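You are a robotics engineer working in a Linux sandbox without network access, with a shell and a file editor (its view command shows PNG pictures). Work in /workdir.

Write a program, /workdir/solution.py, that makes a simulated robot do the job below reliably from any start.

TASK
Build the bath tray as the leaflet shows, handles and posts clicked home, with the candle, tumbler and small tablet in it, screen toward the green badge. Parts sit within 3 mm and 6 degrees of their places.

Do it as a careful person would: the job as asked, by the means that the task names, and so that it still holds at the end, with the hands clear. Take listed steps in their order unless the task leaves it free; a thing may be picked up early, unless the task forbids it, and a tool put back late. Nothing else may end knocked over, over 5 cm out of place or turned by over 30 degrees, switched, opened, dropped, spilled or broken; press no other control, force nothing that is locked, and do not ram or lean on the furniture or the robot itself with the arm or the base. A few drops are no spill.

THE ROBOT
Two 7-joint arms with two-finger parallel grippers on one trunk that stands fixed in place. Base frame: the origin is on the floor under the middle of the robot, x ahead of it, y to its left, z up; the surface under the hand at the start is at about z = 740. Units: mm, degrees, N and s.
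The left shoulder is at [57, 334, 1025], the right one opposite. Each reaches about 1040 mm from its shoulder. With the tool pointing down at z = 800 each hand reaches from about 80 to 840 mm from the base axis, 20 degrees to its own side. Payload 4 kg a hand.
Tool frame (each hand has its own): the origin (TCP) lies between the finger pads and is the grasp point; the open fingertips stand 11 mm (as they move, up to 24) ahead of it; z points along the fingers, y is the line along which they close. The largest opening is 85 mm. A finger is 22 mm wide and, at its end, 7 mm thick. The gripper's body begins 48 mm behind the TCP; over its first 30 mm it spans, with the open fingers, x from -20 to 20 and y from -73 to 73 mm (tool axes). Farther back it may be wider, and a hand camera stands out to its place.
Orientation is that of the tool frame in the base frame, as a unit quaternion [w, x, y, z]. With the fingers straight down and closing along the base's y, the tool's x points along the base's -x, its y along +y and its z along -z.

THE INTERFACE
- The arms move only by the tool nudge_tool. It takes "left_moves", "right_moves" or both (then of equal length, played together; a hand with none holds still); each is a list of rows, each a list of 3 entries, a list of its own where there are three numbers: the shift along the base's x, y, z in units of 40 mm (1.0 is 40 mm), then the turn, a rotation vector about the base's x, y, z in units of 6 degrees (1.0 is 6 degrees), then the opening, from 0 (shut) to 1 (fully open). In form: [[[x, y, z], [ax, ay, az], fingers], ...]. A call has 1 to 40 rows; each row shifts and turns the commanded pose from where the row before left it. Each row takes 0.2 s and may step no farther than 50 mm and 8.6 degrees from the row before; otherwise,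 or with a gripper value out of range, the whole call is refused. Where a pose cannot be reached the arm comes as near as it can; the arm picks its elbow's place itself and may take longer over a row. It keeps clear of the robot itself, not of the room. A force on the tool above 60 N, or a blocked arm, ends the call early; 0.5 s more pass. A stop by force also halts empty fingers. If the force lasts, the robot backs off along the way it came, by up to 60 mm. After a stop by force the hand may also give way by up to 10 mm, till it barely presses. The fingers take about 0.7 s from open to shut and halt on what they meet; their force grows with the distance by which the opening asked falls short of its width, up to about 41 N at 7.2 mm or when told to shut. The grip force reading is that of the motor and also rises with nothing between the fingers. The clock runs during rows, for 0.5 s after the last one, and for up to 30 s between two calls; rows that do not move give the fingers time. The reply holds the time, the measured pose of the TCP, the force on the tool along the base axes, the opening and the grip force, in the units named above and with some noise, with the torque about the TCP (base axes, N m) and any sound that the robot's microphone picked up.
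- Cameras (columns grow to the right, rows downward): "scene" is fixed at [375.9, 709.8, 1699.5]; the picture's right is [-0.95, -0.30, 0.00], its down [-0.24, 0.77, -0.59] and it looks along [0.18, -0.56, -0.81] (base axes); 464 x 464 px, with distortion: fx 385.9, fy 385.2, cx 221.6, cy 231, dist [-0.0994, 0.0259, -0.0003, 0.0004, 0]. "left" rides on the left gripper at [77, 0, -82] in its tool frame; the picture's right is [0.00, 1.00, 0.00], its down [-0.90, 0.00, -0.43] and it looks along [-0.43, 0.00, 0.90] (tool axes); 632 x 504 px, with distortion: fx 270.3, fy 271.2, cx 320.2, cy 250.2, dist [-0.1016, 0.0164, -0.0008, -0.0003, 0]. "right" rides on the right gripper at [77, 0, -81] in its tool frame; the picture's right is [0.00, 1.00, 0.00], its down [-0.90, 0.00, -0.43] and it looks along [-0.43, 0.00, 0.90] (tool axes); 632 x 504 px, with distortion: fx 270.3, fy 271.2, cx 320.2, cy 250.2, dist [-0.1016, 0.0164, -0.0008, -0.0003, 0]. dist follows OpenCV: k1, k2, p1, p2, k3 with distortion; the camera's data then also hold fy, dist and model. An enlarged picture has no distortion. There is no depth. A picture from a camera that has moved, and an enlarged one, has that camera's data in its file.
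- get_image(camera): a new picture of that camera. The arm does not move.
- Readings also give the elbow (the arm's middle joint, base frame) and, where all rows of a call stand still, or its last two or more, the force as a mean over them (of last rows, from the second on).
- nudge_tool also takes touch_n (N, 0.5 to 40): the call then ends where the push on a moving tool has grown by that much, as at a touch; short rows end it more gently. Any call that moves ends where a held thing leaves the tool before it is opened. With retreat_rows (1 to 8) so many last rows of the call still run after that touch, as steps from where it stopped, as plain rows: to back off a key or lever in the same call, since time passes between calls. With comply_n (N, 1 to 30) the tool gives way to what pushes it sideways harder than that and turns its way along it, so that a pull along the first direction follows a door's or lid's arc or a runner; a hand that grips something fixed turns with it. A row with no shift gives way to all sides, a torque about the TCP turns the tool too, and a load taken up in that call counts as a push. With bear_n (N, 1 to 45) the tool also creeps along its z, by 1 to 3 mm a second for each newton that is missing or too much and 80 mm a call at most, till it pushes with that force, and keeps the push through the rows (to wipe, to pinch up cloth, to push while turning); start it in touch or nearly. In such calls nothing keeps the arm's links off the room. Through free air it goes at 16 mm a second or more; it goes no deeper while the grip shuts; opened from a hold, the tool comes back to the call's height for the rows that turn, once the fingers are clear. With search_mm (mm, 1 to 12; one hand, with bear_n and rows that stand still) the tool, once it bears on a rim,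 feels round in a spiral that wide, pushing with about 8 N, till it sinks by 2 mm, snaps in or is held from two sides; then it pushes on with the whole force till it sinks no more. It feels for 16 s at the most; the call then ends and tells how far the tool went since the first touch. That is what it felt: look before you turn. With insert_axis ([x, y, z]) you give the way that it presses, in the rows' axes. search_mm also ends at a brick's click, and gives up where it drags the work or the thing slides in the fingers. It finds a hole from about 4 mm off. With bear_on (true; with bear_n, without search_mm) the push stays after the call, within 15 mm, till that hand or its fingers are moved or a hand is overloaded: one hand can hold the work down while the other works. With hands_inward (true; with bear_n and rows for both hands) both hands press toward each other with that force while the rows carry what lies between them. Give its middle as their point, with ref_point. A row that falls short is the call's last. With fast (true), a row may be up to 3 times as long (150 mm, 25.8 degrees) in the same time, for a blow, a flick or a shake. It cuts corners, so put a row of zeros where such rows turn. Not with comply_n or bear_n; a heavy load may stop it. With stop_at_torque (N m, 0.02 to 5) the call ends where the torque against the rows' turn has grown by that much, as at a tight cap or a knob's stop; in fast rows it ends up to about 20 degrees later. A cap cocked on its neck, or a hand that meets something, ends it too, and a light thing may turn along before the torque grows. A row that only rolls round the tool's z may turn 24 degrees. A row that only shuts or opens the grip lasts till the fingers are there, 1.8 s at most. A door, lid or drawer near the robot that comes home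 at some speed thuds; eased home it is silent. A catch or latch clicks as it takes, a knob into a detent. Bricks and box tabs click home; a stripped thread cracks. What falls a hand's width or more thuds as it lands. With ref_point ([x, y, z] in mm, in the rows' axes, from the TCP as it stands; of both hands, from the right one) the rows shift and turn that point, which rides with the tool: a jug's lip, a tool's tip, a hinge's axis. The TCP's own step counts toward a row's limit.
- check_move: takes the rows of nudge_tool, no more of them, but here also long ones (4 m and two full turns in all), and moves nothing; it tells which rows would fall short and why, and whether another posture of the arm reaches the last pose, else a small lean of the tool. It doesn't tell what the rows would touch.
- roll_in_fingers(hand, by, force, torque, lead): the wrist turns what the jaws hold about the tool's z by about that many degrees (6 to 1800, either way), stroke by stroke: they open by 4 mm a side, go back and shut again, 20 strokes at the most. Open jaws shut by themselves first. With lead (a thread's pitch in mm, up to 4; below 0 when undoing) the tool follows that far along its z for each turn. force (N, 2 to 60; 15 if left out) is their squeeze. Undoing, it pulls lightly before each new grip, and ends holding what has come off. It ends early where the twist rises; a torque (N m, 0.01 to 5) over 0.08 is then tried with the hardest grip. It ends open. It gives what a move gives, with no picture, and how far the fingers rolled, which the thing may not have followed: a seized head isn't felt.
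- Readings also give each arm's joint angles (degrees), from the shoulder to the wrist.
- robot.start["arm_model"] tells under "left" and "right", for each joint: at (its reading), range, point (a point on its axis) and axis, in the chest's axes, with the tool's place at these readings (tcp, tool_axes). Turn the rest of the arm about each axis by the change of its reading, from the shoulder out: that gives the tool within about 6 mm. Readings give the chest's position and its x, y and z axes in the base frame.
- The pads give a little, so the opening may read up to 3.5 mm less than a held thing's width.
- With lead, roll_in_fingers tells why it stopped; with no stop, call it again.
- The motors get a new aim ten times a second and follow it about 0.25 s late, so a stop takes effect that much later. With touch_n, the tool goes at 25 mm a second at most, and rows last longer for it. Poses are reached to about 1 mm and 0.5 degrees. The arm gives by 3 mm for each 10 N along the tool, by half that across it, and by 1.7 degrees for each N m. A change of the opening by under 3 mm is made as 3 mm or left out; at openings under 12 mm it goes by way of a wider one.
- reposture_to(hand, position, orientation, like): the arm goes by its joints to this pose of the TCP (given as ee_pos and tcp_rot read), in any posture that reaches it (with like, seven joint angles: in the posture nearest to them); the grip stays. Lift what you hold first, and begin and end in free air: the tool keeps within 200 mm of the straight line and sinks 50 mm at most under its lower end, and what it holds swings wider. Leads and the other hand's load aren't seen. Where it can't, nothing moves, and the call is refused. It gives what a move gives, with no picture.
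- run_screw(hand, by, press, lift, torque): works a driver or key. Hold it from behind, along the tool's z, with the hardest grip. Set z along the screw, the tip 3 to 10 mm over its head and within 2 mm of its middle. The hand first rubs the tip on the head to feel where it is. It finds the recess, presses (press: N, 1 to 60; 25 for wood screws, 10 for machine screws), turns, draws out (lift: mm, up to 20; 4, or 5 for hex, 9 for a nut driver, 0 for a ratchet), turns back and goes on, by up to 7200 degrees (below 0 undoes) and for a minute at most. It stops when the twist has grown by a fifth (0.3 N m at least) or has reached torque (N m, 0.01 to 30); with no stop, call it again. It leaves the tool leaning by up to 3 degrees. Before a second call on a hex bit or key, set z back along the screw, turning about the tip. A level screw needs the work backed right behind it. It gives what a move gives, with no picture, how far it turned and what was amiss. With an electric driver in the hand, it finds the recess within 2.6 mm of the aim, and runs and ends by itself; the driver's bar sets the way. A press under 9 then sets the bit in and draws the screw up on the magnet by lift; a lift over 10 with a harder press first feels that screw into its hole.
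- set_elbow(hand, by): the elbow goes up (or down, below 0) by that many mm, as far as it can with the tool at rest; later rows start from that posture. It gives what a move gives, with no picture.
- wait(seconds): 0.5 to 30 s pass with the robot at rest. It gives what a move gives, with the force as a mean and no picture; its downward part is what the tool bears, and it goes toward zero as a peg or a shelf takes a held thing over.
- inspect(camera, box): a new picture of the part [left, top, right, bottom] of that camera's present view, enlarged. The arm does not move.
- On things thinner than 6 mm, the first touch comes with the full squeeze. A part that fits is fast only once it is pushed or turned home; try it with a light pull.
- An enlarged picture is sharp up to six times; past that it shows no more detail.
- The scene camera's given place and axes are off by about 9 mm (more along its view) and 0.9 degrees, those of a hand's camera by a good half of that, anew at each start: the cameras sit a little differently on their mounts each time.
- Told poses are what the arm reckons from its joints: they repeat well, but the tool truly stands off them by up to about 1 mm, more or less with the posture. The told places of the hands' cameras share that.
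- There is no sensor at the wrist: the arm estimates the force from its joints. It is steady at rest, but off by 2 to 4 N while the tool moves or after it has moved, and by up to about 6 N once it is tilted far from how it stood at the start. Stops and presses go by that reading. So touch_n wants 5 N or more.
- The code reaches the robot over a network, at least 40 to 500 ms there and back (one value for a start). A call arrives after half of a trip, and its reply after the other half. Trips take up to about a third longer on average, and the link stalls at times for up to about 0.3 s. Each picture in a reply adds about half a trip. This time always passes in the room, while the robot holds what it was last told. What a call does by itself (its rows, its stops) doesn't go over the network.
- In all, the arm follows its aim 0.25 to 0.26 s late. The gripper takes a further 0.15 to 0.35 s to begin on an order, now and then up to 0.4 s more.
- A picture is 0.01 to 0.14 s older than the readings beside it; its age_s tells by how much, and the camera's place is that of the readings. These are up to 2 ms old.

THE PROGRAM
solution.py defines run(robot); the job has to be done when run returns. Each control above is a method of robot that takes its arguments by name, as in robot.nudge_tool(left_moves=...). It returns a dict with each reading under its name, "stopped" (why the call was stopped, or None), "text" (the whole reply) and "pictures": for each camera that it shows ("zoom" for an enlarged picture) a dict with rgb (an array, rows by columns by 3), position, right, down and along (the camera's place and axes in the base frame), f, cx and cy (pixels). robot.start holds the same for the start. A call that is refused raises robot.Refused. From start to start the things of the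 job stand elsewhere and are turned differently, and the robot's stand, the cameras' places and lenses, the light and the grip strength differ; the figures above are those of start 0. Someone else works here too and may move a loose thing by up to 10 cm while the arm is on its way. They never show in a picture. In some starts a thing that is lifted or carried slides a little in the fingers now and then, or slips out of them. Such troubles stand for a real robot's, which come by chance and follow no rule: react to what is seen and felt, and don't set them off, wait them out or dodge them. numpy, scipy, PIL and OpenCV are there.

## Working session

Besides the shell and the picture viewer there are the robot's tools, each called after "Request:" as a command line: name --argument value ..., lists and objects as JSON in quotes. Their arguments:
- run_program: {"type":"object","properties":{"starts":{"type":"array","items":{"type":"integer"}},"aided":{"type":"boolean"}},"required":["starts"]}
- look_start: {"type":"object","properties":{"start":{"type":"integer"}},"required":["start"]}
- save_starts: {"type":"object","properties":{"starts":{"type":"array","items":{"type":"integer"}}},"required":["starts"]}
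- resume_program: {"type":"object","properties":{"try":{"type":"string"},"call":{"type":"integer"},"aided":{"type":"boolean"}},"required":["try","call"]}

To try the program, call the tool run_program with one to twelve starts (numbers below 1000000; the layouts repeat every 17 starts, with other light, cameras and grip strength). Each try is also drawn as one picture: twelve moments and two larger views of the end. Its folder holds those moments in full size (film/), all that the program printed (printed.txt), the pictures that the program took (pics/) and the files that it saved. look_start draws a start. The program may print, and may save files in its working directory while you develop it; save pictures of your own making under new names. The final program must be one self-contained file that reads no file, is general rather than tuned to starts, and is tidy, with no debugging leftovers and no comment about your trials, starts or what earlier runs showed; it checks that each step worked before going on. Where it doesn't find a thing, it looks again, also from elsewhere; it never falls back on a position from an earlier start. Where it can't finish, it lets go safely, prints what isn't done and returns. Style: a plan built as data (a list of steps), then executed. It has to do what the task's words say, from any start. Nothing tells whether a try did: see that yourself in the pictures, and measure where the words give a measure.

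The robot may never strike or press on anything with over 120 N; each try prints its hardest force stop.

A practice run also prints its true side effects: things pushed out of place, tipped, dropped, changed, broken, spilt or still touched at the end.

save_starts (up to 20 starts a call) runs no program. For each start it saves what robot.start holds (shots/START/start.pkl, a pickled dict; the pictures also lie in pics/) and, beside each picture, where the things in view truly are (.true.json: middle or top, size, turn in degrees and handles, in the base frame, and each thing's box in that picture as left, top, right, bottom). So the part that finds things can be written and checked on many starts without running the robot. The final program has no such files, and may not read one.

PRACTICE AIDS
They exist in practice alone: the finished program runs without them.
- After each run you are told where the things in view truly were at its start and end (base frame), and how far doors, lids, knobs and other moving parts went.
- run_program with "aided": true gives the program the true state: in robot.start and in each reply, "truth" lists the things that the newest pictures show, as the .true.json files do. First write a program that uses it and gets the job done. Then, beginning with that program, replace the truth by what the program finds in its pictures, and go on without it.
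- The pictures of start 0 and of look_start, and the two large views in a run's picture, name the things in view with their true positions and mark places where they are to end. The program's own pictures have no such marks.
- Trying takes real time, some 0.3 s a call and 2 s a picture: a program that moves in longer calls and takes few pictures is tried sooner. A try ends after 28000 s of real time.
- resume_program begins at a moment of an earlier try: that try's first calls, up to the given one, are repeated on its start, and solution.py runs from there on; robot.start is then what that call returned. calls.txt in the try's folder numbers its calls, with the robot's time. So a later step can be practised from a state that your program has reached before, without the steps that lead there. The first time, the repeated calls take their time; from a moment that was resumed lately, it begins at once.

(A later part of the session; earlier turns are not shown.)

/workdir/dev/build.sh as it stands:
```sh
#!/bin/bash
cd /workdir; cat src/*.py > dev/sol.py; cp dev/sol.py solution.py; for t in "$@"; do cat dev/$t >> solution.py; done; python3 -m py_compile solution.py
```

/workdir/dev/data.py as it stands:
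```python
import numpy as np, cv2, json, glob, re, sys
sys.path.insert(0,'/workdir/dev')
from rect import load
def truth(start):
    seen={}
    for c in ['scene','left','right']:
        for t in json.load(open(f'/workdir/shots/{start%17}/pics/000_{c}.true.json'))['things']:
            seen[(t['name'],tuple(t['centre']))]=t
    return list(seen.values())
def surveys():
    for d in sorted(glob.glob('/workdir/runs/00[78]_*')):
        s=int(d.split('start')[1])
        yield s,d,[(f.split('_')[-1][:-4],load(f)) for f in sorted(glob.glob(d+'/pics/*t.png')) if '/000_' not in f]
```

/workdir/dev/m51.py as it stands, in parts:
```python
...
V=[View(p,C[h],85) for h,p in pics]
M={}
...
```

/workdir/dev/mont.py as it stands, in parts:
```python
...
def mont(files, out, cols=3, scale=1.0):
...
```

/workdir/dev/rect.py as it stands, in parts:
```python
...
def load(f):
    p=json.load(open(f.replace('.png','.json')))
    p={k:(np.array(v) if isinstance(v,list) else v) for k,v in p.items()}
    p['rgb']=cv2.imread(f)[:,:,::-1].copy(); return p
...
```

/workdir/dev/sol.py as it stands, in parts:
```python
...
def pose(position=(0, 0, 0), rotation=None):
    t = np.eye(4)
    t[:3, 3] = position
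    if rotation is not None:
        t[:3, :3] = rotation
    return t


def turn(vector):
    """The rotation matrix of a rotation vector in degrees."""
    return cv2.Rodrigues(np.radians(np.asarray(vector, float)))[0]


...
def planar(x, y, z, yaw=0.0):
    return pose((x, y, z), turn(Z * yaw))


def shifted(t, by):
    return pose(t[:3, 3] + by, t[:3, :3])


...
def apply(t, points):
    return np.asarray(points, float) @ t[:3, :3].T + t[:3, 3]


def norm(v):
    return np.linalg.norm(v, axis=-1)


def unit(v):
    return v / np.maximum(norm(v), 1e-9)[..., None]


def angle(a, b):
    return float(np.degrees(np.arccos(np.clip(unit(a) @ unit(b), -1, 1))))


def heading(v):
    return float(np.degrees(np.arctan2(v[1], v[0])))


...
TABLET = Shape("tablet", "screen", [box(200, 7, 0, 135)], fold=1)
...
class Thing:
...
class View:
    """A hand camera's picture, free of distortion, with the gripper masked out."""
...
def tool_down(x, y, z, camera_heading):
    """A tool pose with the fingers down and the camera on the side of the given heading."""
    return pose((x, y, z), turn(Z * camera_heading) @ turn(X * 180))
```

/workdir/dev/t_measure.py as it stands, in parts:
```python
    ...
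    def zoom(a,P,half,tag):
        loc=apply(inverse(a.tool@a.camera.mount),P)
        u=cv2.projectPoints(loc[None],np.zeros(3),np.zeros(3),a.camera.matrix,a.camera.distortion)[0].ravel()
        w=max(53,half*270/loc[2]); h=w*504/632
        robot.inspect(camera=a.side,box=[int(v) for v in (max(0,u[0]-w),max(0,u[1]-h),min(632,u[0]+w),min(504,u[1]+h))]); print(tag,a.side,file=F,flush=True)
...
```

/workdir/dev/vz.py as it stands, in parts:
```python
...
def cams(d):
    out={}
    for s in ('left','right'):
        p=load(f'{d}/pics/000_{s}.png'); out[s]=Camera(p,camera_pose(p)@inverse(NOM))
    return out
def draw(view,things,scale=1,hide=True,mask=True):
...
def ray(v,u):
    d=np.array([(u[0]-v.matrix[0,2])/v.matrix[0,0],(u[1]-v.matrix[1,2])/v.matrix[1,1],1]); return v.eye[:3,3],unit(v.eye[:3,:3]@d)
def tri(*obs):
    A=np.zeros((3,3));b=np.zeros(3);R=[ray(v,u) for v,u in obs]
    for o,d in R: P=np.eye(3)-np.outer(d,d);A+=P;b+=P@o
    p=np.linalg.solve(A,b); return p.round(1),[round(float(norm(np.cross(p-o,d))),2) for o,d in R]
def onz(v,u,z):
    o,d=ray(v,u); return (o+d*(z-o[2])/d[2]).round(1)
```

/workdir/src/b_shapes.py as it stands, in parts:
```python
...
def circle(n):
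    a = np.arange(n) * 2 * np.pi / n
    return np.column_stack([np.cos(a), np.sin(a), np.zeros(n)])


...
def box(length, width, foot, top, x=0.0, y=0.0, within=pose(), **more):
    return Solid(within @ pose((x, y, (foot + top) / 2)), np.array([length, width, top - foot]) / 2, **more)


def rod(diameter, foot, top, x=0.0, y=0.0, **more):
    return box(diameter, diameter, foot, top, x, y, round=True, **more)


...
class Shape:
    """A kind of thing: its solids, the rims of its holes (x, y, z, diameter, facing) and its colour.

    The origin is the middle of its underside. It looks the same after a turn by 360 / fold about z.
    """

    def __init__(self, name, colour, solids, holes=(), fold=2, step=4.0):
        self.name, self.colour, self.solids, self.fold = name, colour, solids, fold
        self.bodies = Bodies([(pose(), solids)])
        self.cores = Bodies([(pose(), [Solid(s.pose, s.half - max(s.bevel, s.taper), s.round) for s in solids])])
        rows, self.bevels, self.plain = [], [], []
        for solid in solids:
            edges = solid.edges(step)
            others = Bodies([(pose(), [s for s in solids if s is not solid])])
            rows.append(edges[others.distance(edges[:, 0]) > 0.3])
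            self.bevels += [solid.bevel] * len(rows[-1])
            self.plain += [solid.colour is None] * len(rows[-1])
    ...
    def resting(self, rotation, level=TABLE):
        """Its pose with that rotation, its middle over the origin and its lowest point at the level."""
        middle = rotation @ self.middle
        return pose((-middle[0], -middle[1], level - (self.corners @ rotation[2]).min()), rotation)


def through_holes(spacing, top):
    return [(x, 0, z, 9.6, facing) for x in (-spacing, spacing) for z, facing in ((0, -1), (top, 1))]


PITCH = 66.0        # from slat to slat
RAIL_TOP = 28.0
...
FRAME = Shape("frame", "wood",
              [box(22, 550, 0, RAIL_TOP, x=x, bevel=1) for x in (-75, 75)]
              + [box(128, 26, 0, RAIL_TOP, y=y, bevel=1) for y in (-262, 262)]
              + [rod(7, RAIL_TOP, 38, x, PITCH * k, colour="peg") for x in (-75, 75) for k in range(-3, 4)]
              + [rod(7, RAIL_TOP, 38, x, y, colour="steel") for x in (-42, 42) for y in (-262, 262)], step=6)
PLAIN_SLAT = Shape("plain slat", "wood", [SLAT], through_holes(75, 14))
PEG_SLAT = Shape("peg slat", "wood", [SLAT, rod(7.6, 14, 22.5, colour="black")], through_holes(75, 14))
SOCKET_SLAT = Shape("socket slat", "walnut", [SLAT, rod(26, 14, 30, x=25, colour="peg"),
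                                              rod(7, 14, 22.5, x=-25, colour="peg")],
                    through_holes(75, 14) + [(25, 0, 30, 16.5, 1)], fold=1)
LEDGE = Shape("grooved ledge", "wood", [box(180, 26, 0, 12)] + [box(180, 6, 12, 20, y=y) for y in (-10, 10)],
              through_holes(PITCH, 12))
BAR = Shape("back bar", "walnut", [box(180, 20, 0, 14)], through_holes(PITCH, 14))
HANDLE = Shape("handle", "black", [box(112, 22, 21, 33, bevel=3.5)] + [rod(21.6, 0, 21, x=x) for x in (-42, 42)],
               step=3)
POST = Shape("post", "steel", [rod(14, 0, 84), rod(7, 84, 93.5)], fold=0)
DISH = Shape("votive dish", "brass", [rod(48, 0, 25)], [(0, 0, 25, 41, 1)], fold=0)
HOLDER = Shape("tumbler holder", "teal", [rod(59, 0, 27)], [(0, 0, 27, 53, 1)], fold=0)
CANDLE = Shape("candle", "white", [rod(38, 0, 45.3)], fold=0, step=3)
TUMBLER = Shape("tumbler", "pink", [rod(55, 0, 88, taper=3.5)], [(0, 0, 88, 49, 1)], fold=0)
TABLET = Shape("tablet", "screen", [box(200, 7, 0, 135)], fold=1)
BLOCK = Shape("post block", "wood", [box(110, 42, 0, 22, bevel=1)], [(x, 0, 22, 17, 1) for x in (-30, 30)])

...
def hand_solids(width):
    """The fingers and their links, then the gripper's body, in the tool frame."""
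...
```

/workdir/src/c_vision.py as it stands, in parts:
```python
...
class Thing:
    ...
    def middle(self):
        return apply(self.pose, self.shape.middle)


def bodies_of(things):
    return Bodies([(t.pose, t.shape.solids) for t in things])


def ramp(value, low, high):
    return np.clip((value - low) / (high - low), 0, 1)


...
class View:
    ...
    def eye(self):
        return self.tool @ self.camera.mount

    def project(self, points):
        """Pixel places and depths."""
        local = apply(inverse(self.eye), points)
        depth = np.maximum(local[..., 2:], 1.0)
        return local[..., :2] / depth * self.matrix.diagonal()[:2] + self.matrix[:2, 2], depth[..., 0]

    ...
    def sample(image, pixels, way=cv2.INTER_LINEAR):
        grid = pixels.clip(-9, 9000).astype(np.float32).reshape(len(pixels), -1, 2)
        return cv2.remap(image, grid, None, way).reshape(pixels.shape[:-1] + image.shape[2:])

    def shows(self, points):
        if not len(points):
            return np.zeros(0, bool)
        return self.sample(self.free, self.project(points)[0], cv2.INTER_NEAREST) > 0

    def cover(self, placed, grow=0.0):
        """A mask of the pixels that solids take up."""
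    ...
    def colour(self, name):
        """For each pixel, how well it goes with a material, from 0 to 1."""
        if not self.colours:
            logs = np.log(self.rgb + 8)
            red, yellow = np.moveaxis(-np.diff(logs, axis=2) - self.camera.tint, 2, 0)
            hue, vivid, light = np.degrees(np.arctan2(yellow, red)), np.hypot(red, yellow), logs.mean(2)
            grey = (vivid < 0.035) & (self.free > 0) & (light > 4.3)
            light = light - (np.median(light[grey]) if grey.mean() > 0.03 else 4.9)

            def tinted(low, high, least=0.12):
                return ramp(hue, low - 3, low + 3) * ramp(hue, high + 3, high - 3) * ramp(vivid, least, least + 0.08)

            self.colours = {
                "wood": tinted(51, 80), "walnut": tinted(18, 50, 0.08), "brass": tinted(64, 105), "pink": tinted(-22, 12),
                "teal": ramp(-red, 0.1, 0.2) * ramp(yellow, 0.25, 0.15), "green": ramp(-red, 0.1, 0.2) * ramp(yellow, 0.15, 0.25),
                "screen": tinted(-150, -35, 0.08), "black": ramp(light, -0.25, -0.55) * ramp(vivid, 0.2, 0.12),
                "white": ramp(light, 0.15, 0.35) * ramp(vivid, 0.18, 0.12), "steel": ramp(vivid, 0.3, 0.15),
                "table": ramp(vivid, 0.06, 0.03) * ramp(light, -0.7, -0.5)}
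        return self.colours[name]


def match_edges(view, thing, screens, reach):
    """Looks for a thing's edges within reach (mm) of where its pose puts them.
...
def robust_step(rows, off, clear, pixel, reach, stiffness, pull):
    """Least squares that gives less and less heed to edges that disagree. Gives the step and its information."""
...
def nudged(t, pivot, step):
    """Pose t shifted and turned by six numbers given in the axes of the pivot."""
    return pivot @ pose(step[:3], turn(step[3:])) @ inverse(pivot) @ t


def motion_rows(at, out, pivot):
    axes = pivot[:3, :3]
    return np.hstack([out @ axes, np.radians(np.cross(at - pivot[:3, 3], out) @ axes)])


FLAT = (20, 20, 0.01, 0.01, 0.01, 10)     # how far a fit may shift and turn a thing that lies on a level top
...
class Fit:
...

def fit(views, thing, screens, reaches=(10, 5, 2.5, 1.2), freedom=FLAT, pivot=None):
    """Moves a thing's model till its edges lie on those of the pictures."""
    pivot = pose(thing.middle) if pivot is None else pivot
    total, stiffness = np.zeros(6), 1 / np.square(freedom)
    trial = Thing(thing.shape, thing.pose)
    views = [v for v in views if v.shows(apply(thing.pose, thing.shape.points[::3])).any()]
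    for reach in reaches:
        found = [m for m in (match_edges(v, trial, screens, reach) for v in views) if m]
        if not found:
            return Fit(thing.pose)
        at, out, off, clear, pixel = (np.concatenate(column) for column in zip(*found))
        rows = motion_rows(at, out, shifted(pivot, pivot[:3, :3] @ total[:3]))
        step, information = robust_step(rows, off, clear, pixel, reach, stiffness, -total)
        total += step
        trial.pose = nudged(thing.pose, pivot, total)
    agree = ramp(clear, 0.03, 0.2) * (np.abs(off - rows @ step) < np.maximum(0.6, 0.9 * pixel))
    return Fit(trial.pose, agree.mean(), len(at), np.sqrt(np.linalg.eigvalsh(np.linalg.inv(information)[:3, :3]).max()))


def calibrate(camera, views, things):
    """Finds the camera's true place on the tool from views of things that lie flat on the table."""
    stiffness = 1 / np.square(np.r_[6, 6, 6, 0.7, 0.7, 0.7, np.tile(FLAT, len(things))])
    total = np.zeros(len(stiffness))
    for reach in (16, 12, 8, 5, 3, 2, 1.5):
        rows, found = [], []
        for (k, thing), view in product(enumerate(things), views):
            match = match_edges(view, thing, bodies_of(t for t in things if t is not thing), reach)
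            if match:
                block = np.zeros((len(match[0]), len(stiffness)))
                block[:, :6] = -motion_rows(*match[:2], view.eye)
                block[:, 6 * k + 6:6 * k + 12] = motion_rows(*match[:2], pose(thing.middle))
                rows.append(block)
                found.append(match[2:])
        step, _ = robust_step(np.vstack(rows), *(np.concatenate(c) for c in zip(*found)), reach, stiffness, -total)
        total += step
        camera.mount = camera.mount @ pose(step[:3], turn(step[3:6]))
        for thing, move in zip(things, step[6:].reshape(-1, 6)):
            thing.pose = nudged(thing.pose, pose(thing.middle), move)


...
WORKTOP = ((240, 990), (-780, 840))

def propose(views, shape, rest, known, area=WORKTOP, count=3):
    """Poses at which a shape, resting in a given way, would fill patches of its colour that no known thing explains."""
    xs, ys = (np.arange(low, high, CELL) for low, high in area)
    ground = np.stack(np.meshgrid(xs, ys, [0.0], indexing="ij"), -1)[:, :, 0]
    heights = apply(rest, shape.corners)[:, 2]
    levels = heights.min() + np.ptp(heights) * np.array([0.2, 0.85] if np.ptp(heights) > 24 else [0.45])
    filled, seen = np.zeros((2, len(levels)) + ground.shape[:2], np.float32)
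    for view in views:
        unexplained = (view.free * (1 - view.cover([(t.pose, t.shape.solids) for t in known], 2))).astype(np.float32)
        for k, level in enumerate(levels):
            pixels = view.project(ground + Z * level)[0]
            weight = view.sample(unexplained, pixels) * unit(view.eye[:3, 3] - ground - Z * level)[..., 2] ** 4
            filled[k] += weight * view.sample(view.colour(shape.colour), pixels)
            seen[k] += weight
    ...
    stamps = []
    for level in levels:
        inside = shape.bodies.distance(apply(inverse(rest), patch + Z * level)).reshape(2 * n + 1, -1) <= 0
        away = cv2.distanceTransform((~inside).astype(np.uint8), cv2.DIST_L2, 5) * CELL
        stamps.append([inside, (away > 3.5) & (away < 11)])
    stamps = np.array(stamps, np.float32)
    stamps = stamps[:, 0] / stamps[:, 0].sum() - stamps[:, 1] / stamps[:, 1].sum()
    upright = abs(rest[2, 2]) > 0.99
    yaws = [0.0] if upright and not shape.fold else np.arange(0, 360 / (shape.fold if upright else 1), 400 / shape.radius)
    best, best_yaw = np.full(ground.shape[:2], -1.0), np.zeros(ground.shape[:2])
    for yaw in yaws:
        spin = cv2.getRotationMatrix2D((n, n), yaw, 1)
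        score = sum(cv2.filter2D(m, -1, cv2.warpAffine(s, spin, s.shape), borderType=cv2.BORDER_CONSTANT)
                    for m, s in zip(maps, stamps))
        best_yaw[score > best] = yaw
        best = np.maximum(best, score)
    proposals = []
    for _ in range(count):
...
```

```bash
cd /workdir
python3 - <<'E'
import re
p='/workdir/src/b_shapes.py'; s=open(p).read()
s=s.replace('rod(7, RAIL_TOP, 37, x','rod(7, RAIL_TOP, 38, x').replace('rod(7.6, 14, 22,','rod(7.6, 14, 22.5,').replace('rod(7, 14, 22, x=-25','rod(7, 14, 22.5, x=-25')
s=s.replace('[box(180, 26, 0, 10)] + [box(180, 6, 10, 20, y=y)','[box(180, 26, 0, 12)] + [box(180, 6, 12, 20, y=y)').replace('through_holes(PITCH, 10)','through_holes(PITCH, 12)')
s=s.replace('[rod(14, 0, 90), rod(7, 90, 100)]','[rod(14, 0, 84), rod(7, 84, 93.5)]').replace('rod(38, 0, 40, bevel=1.5)','rod(38, 0, 45.3)').replace('rod(54.5, 0, 88, taper=2.5)','rod(55, 0, 88, taper=3.5)')
s=s.replace('[box(90, 40, 0, 22, bevel=1)])','[box(110, 42, 0, 22, bevel=1)], [(x, 0, 22, 17, 1) for x in (-30, 30)])')
open(p,'w').write(s)
E
dev/build.sh; cd dev; cat > t6.py <<'E'
from m51 import *
def hand(w,T): return Thing(Shape('h','black',hand_solids(w)),T)
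a=tool_down(520,150,880,0); b=tool_down(559.4,150.8,879.9,90)
mont([draw(M['hs'],[hand(85,a)]),draw(M['h85'],[hand(85,b)]),draw(M['h14'],[hand(14,b)]),draw(M['dish'],th)],'m.png',2)
E
python3 t6.py
```

```text
(no output)
```

View /workdir/dev/m.png

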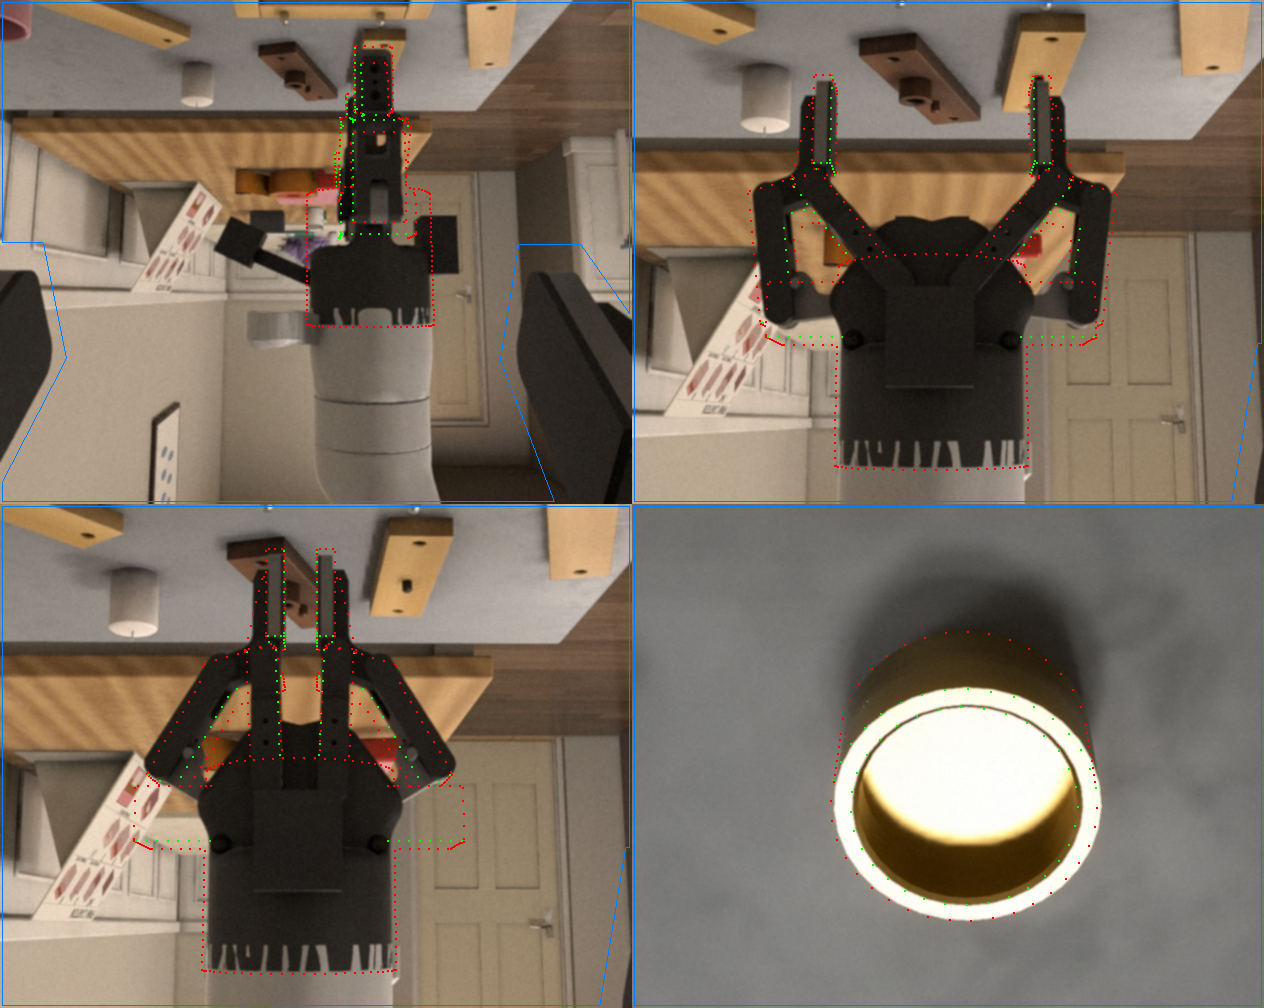

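```bash
cd /workdir && cat >> src/b_shapes.py <<'E'
WRIST = [box(70, 36, -122, -76, x=70), box(50, 60, -165, -135, x=58), box(30, 36, -120, -82, x=-41), rod(88, -360, -150)]


E
tail -8 src/b_shapes.py; dev/build.sh; cd dev; cat > t7.py <<'E'
from vz import *
ims=[]
for s,d,pics in surveys():
    if s in (51,56):
        C=cams(d); V=[View(p,C[h],85) for h,p in pics]
        for k in (3,5,11): ims.append(draw(V[k],[]))
mont(ims,'m.png',3)
E
python3 t7.py
```

```text
                   link(side, (half + 9, tip - 46), (13, -84), 39, 12),
                   link(side, (half + 25.5, tip - 57), elbow, 28, 13)]
    return solids + [box(40, 130, -100, -78), rod(78, -150, -70)]


WRIST = [box(70, 36, -122, -76, x=70), box(50, 60, -165, -135, x=58), box(30, 36, -120, -82, x=-41), rod(88, -360, -150)]
```

View /workdir/dev/m.png

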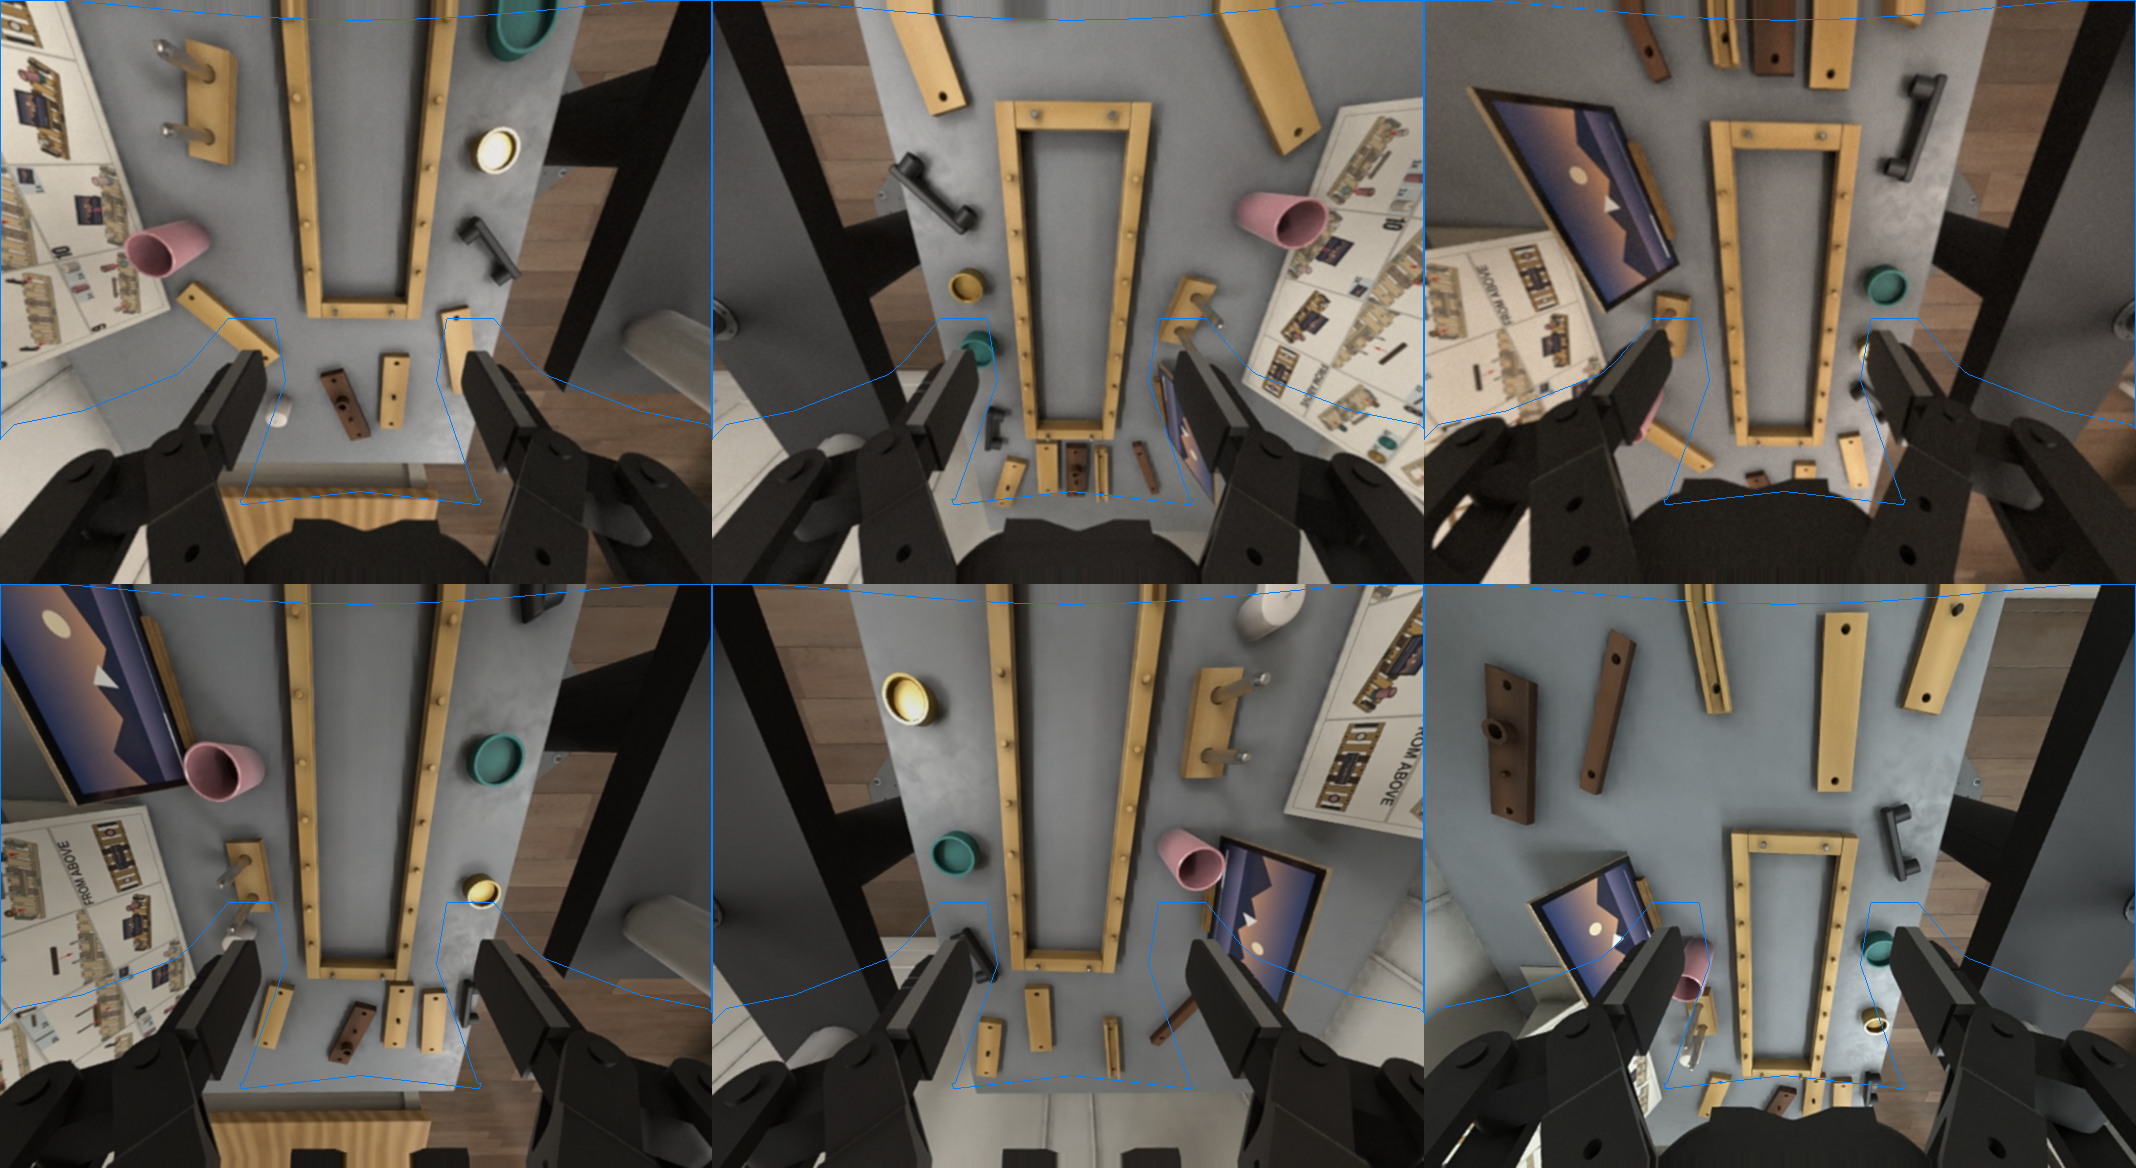

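```bash
cd /workdir/dev && cat > t8.py <<'E'
from m51 import *
A=onz(V[3],(170,310),740);A2=onz(V[5],(628,105),740);B=onz(V[5],(531,383),740); print(A,A2,B,norm(A-B),heading(A-B),tri((V[3],(170,310)),(V[5],(628,105))))
u=unit(A-B)
for v,px,P in [(V[3],(0,368),A),(V[5],(711,490),B)]:
    o,d=ray(v,px); q=o+d*((P-o)@u)/(d@u); print(q.round(),angle(q-P,Z),norm(q-P))
import glob
L=View(load(sorted(glob.glob('/workdir/runs/008_start51/pics/*zoom.png'))[1]),C['left'],85)
T=planar(*((A+B)/2),heading(B-A))@pose(rotation=turn(-X*15))
leaf=Thing(Shape('l','white',[box(norm(A-B),3,0,270)]),T)
tab=Thing(TABLET,pose((728,-178,814),turn(Z*-76)@turn(X*-16))@pose((0,0,-67.5)))
st=Thing(Shape('s','wood',[box(130,14,0,17,y=-14),box(130,70,0,8,y=14),box(130,14,0,70,y=35)]),planar(*tab.pose[:2,3],740,-76))
mont([draw(L,[leaf]),draw(M['tside'],[st],hide=False),draw(V[9],[st,leaf],hide=False)[:504,80:]],'m.png',3)
E
python3 t8.py
```

```text
[853.5 289.2 740. ] [852.3 286.8 740. ] [ 856.  -144.1  740. ] 433.3072120332178 90.33057433504469 (array([848.7, 286. , 745.1]), [0.47, 0.47])
[967. 290. 876.] 39.84822342896117 177.2220619304233
[ 979. -143.  921.] 34.20673016974118 218.85170036208115
```

View /workdir/dev/m.png

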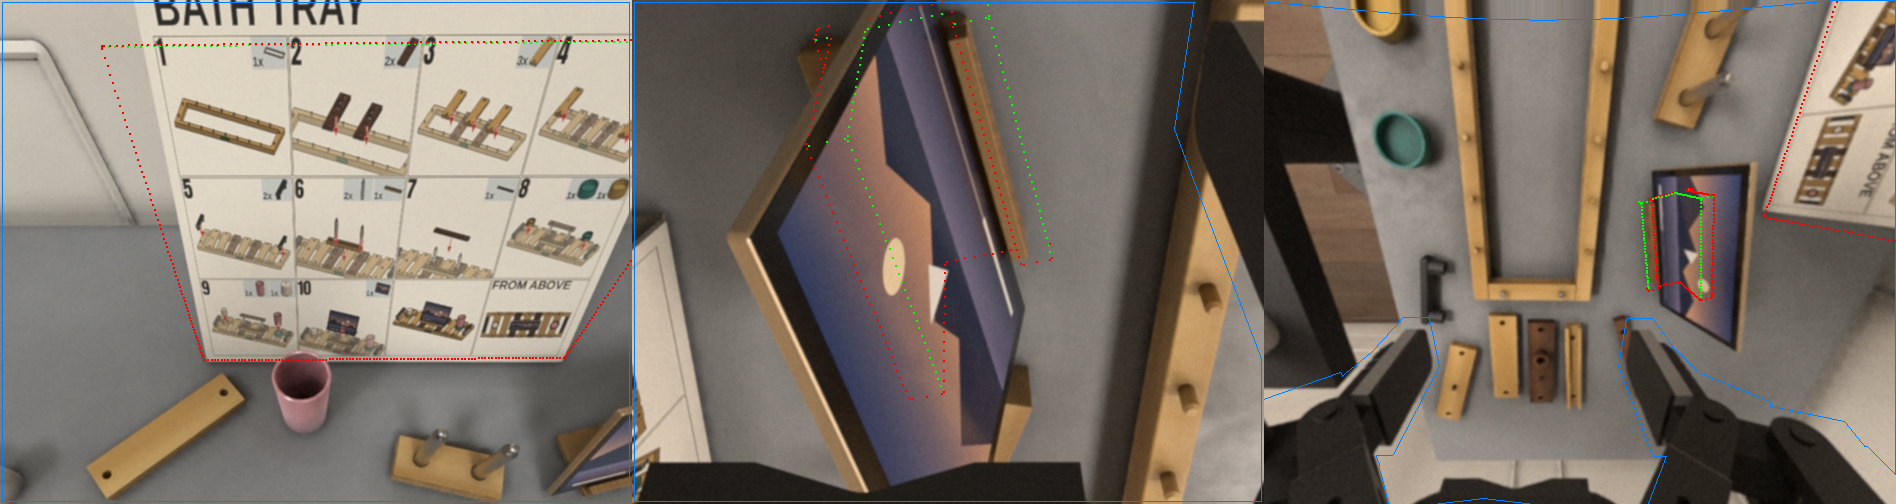

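```bash
cd /workdir && python3 - <<'E'
p='/workdir/src/b_shapes.py'; s=open(p).read()
s=s.replace('''    The origin is the middle of its underside. It looks the same after a turn by 360 / fold about z.
    """

    def __init__(self, name, colour, solids, holes=(), fold=2, step=4.0):
        self.name, self.colour, self.solids, self.fold = name, colour, solids, fold
''','''    The origin is the middle of its underside. It looks the same after a turn by 360 / fold about z (any turn at 0).
    It is looked for in level slices at the given shares of its height.
    """

    def __init__(self, name, colour, solids, holes=(), fold=2, step=4.0, slices=(0.2, 0.85)):
        self.name, self.colour, self.solids, self.fold, self.slices = name, colour, solids, fold, slices
''')
s=s.replace('''TABLET = Shape("tablet", "screen", [box(200, 7, 0, 135)], fold=1)
''','''TABLET = Shape("tablet", "screen", [box(200, 7, 0, 135)], fold=1, slices=(0.12, 0.9))
STAND = Shape("tablet stand", "wood", [box(126, 8, 0, 17, y=-10), box(126, 80, 0, 8, y=26), box(126, 30, 0, 70, y=40)], fold=1)
LEAFLET = Shape("leaflet", "white", [box(432, 3, 0, 340)], fold=1, step=10, slices=(0.02,))
''')
open(p,'w').write(s)
p='/workdir/src/c_vision.py'; s=open(p).read()
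s=s.replace('np.array([0.2, 0.85] if np.ptp(heights) > 24 else [0.45])','np.array(shape.slices if np.ptp(heights) > 24 else [0.45])')
s=s.replace('''"brass": tinted(64, 105), "pink": tinted(-22, 12),''','''"pink": tinted(-22, 12),
                "brass": np.maximum(tinted(64, 105), ramp(self.rgb[..., 1], 225, 245)),''')
old=s[s.index('def fit(views, thing'):s.index('def calibrate(')]
new='''def fit(views, thing, others, reaches=(10, 5, 2.5, 1.2), freedom=FLAT, pivot=None, riders=()):
    """Moves a thing's model, with the things that ride on it, till its edges lie on those of the pictures."""
    pivot = pose(thing.middle) if pivot is None else pivot
    total, stiffness = np.zeros(6), 1 / np.square(freedom)
    group = [thing, *riders]
    others = [t for t in others if t not in group]
    pairs = [(k, v) for k, t in enumerate(group) for v in views if v.shows(apply(t.pose, t.shape.points[::3])).any()]
    for reach in reaches:
        moved = [Thing(t.shape, nudged(t.pose, pivot, total)) for t in group]
        screens = {k: bodies_of(others + moved[:k] + moved[k + 1:]) for k in dict(pairs)}
        found = [m for m in (match_edges(v, moved[k], screens[k], reach) for k, v in pairs) if m]
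        if not found:
            return Fit(thing.pose)
        at, out, off, clear, pixel = (np.concatenate(column) for column in zip(*found))
        rows = motion_rows(at, out, shifted(pivot, pivot[:3, :3] @ total[:3]))
        step, information = robust_step(rows, off, clear, pixel, reach, stiffness, -total)
        total += step
    agree = ramp(clear, 0.03, 0.2) * (np.abs(off - rows @ step) < np.maximum(0.8, 0.9 * pixel))
    return Fit(nudged(thing.pose, pivot, total), np.average(agree, weights=1 / np.maximum(pixel, 1) ** 2), len(at),
               np.sqrt(np.linalg.eigvalsh(np.linalg.inv(information)[:3, :3]).max()))


def standout(views, thing, others):
    """How far a thing's colour fills its outline in the pictures and stops there, from 0 to 1."""
    sums = np.zeros((2, 2))
    for view in views:
        if not view.shows(apply(thing.pose, thing.shape.points[::3])).any():
            continue
        inside, edge, around = (view.cover([(thing.pose, thing.shape.solids)], grow) for grow in (-1, 2, 7))
        open_ = view.free * (1 - view.cover([(t.pose, t.shape.solids) for t in others if t is not thing], 1))
        for k, mask in enumerate((inside * open_, around * (1 - edge) * open_)):
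            sums[k] += view.colour(thing.shape.colour)[mask > 0].sum(), mask.sum()
    within, beside = sums[:, 0] / (sums[:, 1] + 30)
    return within - beside


def darkness(views, thing, spot):
    """How much darker a spot of a thing is than the ring around it."""
    points = apply(thing.pose, spot + np.vstack([circle(6) * 1.5, circle(12) * 10.5]))
    total = weights = 1e-12
    for view in views:
        if view.shows(points).all():
            pixels, depth = view.project(points)
            light = np.log(view.sample(view.rgb, pixels).mean(1) + 8)
            weight = unit(view.eye[:3, 3] - points[0])[2] ** 2 / depth[0] ** 2
            total, weights = total + weight * (np.median(light[6:]) - light[:6].mean()), weights + weight
    return total / weights if weights > 1e-12 else 0.0


'''
s=s.replace(old,new)
s=s.replace('''def propose(views, shape, rest, known, area=WORKTOP, count=3):''','''def propose(views, shape, rest, known, area=WORKTOP, count=3, yaws=None):''')
s=s.replace('''    yaws = [0.0] if upright and not shape.fold else np.arange(0, 360 / (shape.fold if upright else 1), 400 / shape.radius)
''','''    if yaws is None:
        yaws = [0.0] if upright and not shape.fold else np.arange(0, 360 / (shape.fold if upright else 1), 400 / shape.radius)
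''')
open(p,'w').write(s)
E
dev/build.sh; cd dev; cat > cal.py <<'E'
from vz import *
import pickle,os
def views(s,d,pics):
    C=cams(d); f=f'/workdir/dev/cal_{s}.pkl'
    if not os.path.exists(f):
        V=[View(p,C[h],85) for h,p in pics]
        fr=Thing(FRAME,propose(V,FRAME,FRAME.resting(np.eye(3)),[],count=1)[0][1])
        sl=propose(V,PLAIN_SLAT,PLAIN_SLAT.resting(np.eye(3)),[fr],count=5)
        for h in C: calibrate(C[h],[v for v in V if v.camera is C[h]],[fr]+[Thing(PLAIN_SLAT,p) for sc,p in sl])
        pickle.dump(({h:C[h].mount for h in C},fr.pose),open(f,'wb'))
    m,fp=pickle.load(open(f,'rb'))
    for h in C: C[h].mount=m[h]
    return [View(p,C[h],85) for h,p in pics],Thing(FRAME,fp)
E
cat > t9.py <<'E'
from cal import *
I=np.eye(3)
for s,d,pics in surveys():
    if s not in map(int,sys.argv[1:]): continue
    V,fr=views(s,d,pics); T=truth(s); known=[fr]; print('START',s)
    for shape,n,rests,yaws,free in [(LEAFLET,1,[LEAFLET.resting(turn(-X*35),743)],np.arange(-120,-59,3),(20,20,2,3,3,9)),(TABLET,1,[TABLET.resting(turn(-X*16),748)],np.arange(-150,-29,4),(20,20,3,3,3,9)),(TUMBLER,1,0,None,FLAT),(HOLDER,1,0,None,FLAT),(PLAIN_SLAT,5,0,None,FLAT),(SOCKET_SLAT,2,0,None,FLAT),(LEDGE,1,0,None,FLAT),(BAR,1,0,None,FLAT),(BLOCK,1,0,None,FLAT),(DISH,1,0,None,FLAT),(CANDLE,1,0,None,FLAT),(HANDLE,2,[HANDLE.resting(I),HANDLE.resting(turn(X*90))],None,FLAT)]:
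        t0=time.time(); c=[]
        for r in rests or [shape.resting(I)]:
            for sc,p in propose(V,shape,r,known,count=n+2,yaws=yaws):
                f=fit(V,Thing(shape,p),known,reaches=(20,10,5,2.5,1.5) if yaws is not None else (8,4,2,1.5),freedom=free); t=Thing(shape,f.pose)
                c.append((f.support,standout(V,t,known),sc,t))
        c.sort(key=lambda x:-x[0]*x[1]); out=[]; k=0
        for su,so,sc,t in c:
            e=min(T,key=lambda x:norm(t.middle-x['centre'])); dd=norm(t.middle-e['centre'])
            dup=any(norm(t.middle-o.middle)<25 for o in known)
            out.append(f"{su:.2f}/{so:.2f}/{sc:.2f}"+(f" {e['name'][:5]}{dd:.0f}" if dd<30 else f" @{t.middle[0]:.0f},{t.middle[1]:.0f}")+('d' if dup else '')+(f" k{darkness(V,t,Z*19):.2f}" if shape is PLAIN_SLAT else f" k{darkness(V,t,np.array([25,0,30])):.2f},{darkness(V,t,np.array([-25,0,30])):.2f}" if shape is SOCKET_SLAT else ''))
            if k<n and not dup: known.append(t); k+=1
        print(f' {shape.name[:7]} {time.time()-t0:.0f}s',' | '.join(out))
E
python3 t9.py 51 56 8
```

```text
START 8
 leaflet 1s 0.73/0.59/0.36 @936,182 | 0.66/0.59/0.37 @935,197d | 0.58/0.42/0.33 @935,229
 tablet 1s 0.48/0.54/0.37 small4 | 0.39/0.36/0.29 @741,-156 | 0.39/0.36/0.26 @754,-94
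 tumbler 0s 0.73/0.92/0.60 tumbl1
 tumbler 0s 0.69/0.98/0.68 tumbl1
 plain s 1s 0.85/0.96/0.83 plain1 k-0.00 | 0.80/0.98/0.89 plain1 k-0.00 | 0.80/0.96/0.84 plain1 k0.00 | 0.81/0.93/0.90 peg s4 k1.00 | 0.72/0.87/0.73 peg s4 k0.89 | 0.46/0.75/0.63 plain21d k0.00 | 0.26/0.69/0.71 groov4 k0.01
 socket  2s 0.75/0.96/0.71 socke0 k1.64,0.06 | 0.71/0.95/0.70 socke1 k0.02,1.70 | 0.52/0.70/0.49 @546,-332 k0.23,0.39 | 0.44/0.67/0.49 @549,-409 k-0.02,-0.01
 grooved 1s 0.82/0.97/0.80 groov1 | 0.74/0.82/0.59 @645,-320 | 0.62/0.75/0.58 @654,-381
 back ba 1s 0.84/0.96/0.84 back 1 | 0.60/0.78/0.63 @843,-271 | 0.57/0.69/0.64 @775,-276
 post bl 1s 0.64/0.90/0.74 @715,56 | 0.53/0.72/0.43 @765,-156 | 0.34/0.51/0.41 @719,24
 votive  1s 0.74/0.86/0.70 votiv1
 candle 1s 0.81/0.65/0.50 votiv1 | 0.18/0.14/0.27 @252,-638 | 0.01/0.02/0.36 @256,-759
 handle 3s 0.53/0.72/0.57 @412,-141 | 0.47/0.63/0.47 tray 9 | 0.30/0.45/0.48 @517,230 | 0.28/0.45/0.42 @514,192 | 0.27/0.44/0.44 @520,-154 | 0.26/0.43/0.41 @515,156 | 0.27/0.42/0.51 @525,229 | 0.24/0.32/0.48 @678,-68
START 51
 leaflet 1s 0.33/0.13/0.27 @411,-269 | 0.34/0.11/0.28 @413,-230 | 0.33/0.09/0.26 @418,451
 tablet 1s 0.51/0.52/0.36 small3 | 0.46/0.36/0.26 @716,-141 | 0.38/0.33/0.28 @736,-219
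 tumbler 1s 0.82/0.97/0.52 tumbl1
 tumbler 1s 0.66/0.96/0.63 tumbl1
 plain s 1s 0.86/1.00/0.80 plain1 k-0.00 | 0.83/0.96/0.90 peg s4 k0.90 | 0.81/0.98/0.86 plain1 k-0.00 | 0.78/0.96/0.85 plain1 k0.00 | 0.75/0.94/0.77 peg s4 k0.88 | 0.45/0.64/0.63 @481,-420 k-0.01 | 0.30/0.66/0.69 groov9 k-0.31
 socket  2s 0.80/0.96/0.72 socke1 k1.62,0.03 | 0.63/0.92/0.71 socke1 k0.08,1.64 | 0.46/0.60/0.48 @545,-356 k0.07,0.36 | 0.43/0.58/0.49 @554,546 k0.56,0.01
 grooved 1s 0.74/0.95/0.80 groov1 | 0.57/0.68/0.59 @604,-439 | 0.53/0.65/0.59 @599,-371
 back ba 1s 0.77/0.97/0.93 back 1 | 0.53/0.73/0.69 @691,-359 | 0.52/0.71/0.67 @714,-424
 post bl 1s 0.61/0.92/0.73 @713,17 | 0.51/0.68/0.63 @746,-170 | 0.25/0.22/0.56 @763,822
 votive  1s 0.70/0.79/0.55 votiv1 | 0.26/0.11/0.19 votiv12
 candle 0s 0.85/0.63/0.68 votiv1 | 0.15/0.42/0.29 @846,54 | 0.03/0.06/0.33 @376,-767
 handle 2s 0.50/0.65/0.60 tray 4 | 0.43/0.49/0.44 @484,205 | 0.34/0.48/0.40 @628,-202 | 0.33/0.44/0.40 @629,-152 | 0.26/0.42/0.39 @486,140 | 0.25/0.38/0.48 @495,207d | 0.16/0.40/0.47 @638,-206 | 0.16/0.34/0.46 @640,-148
START 56
 leaflet 1s 0.69/0.59/0.39 @933,358 | 0.54/0.52/0.36 @932,411 | 0.48/0.45/0.34 @931,311
 tablet 1s 0.48/0.58/0.36 small6 | 0.37/0.47/0.29 small25d | 0.36/0.38/0.25 @767,61
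 tumbler 0s 0.85/0.95/0.61 tumbl1
 tumbler 1s 0.68/0.98/0.65 tumbl1
 plain s 1s 0.89/0.99/0.82 peg s4 k0.92 | 0.91/0.97/0.81 plain1 k-0.00 | 0.85/1.00/0.86 plain0 k0.00 | 0.84/0.98/0.88 plain1 k-0.00 | 0.83/0.99/0.89 peg s4 k1.04 | 0.46/0.73/0.63 @477,-289 k-0.00 | 0.31/0.69/0.68 groov3 k0.11
 socket  2s 0.85/0.99/0.57 socke1 k1.09,0.04 | 0.83/0.98/0.72 socke1 k1.67,-0.02 | 0.44/0.67/0.48 @544,568 k0.01,-0.04 | 0.41/0.71/0.51 @571,644 k0.26,-0.13
 grooved 1s 0.90/0.99/0.88 groov0 | 0.66/0.77/0.66 @629,-378 | 0.64/0.78/0.66 groov29
 back ba 1s 0.89/0.99/0.85 back 0 | 0.60/0.76/0.62 @771,-217 | 0.60/0.76/0.65 back 29
 post bl 1s 0.66/0.86/0.75 @698,247 | 0.37/0.51/0.43 @698,214 | 0.39/0.47/0.42 @697,278
 votive  1s 0.80/0.79/0.60 votiv1
 candle 1s 0.79/0.61/0.52 votiv1 | 0.04/0.09/0.29 @253,-650 | 0.04/0.06/0.24 @249,-781
 handle 3s 0.49/0.76/0.53 @379,-96 | 0.49/0.64/0.45 @475,-32 | 0.45/0.62/0.46 @484,253 | 0.34/0.69/0.48 @487,353 | 0.41/0.50/0.45 @623,-68 | 0.27/0.45/0.50 @500,352 | 0.24/0.45/0.51 @486,-28d | 0.24/0.43/0.49 @498,308
```

```bash
cd /workdir/dev && cat > t10.py <<'E'
from cal import *
ims=[]
for s,d,pics in surveys():
    if s not in (51,56): continue
    V,fr=views(s,d,pics); print([t for t in truth(s) if 'handle' in t['name']])
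    for k in (5,11):
        v=V[k]; im=draw(v,[])[:380,100:620]
        ims+=[im,(np.dstack([v.colour('black'),v.colour('black'),v.colour('white')])*255).astype(np.uint8)[:380,100:620]]
mont(ims,'m.png',4)
E
python3 t10.py
```

```text
[{'name': 'tray handle', 'centre': [361.0, 189.0, 751.0], 'size': [22.0, 112.0, 33.0], 'yaw': -137.0, 'tilt': 90, 'foot_top_z': [740.0, 762.0], 'box': [525, 11, 625, 108]}]
[{'name': 'tray handle', 'centre': [330.0, 515.0, 751.0], 'size': [22.0, 112.0, 33.0], 'yaw': 4.0, 'tilt': 90, 'foot_top_z': [740.0, 762.0], 'box': [607, 147, 648, 174]}]
```

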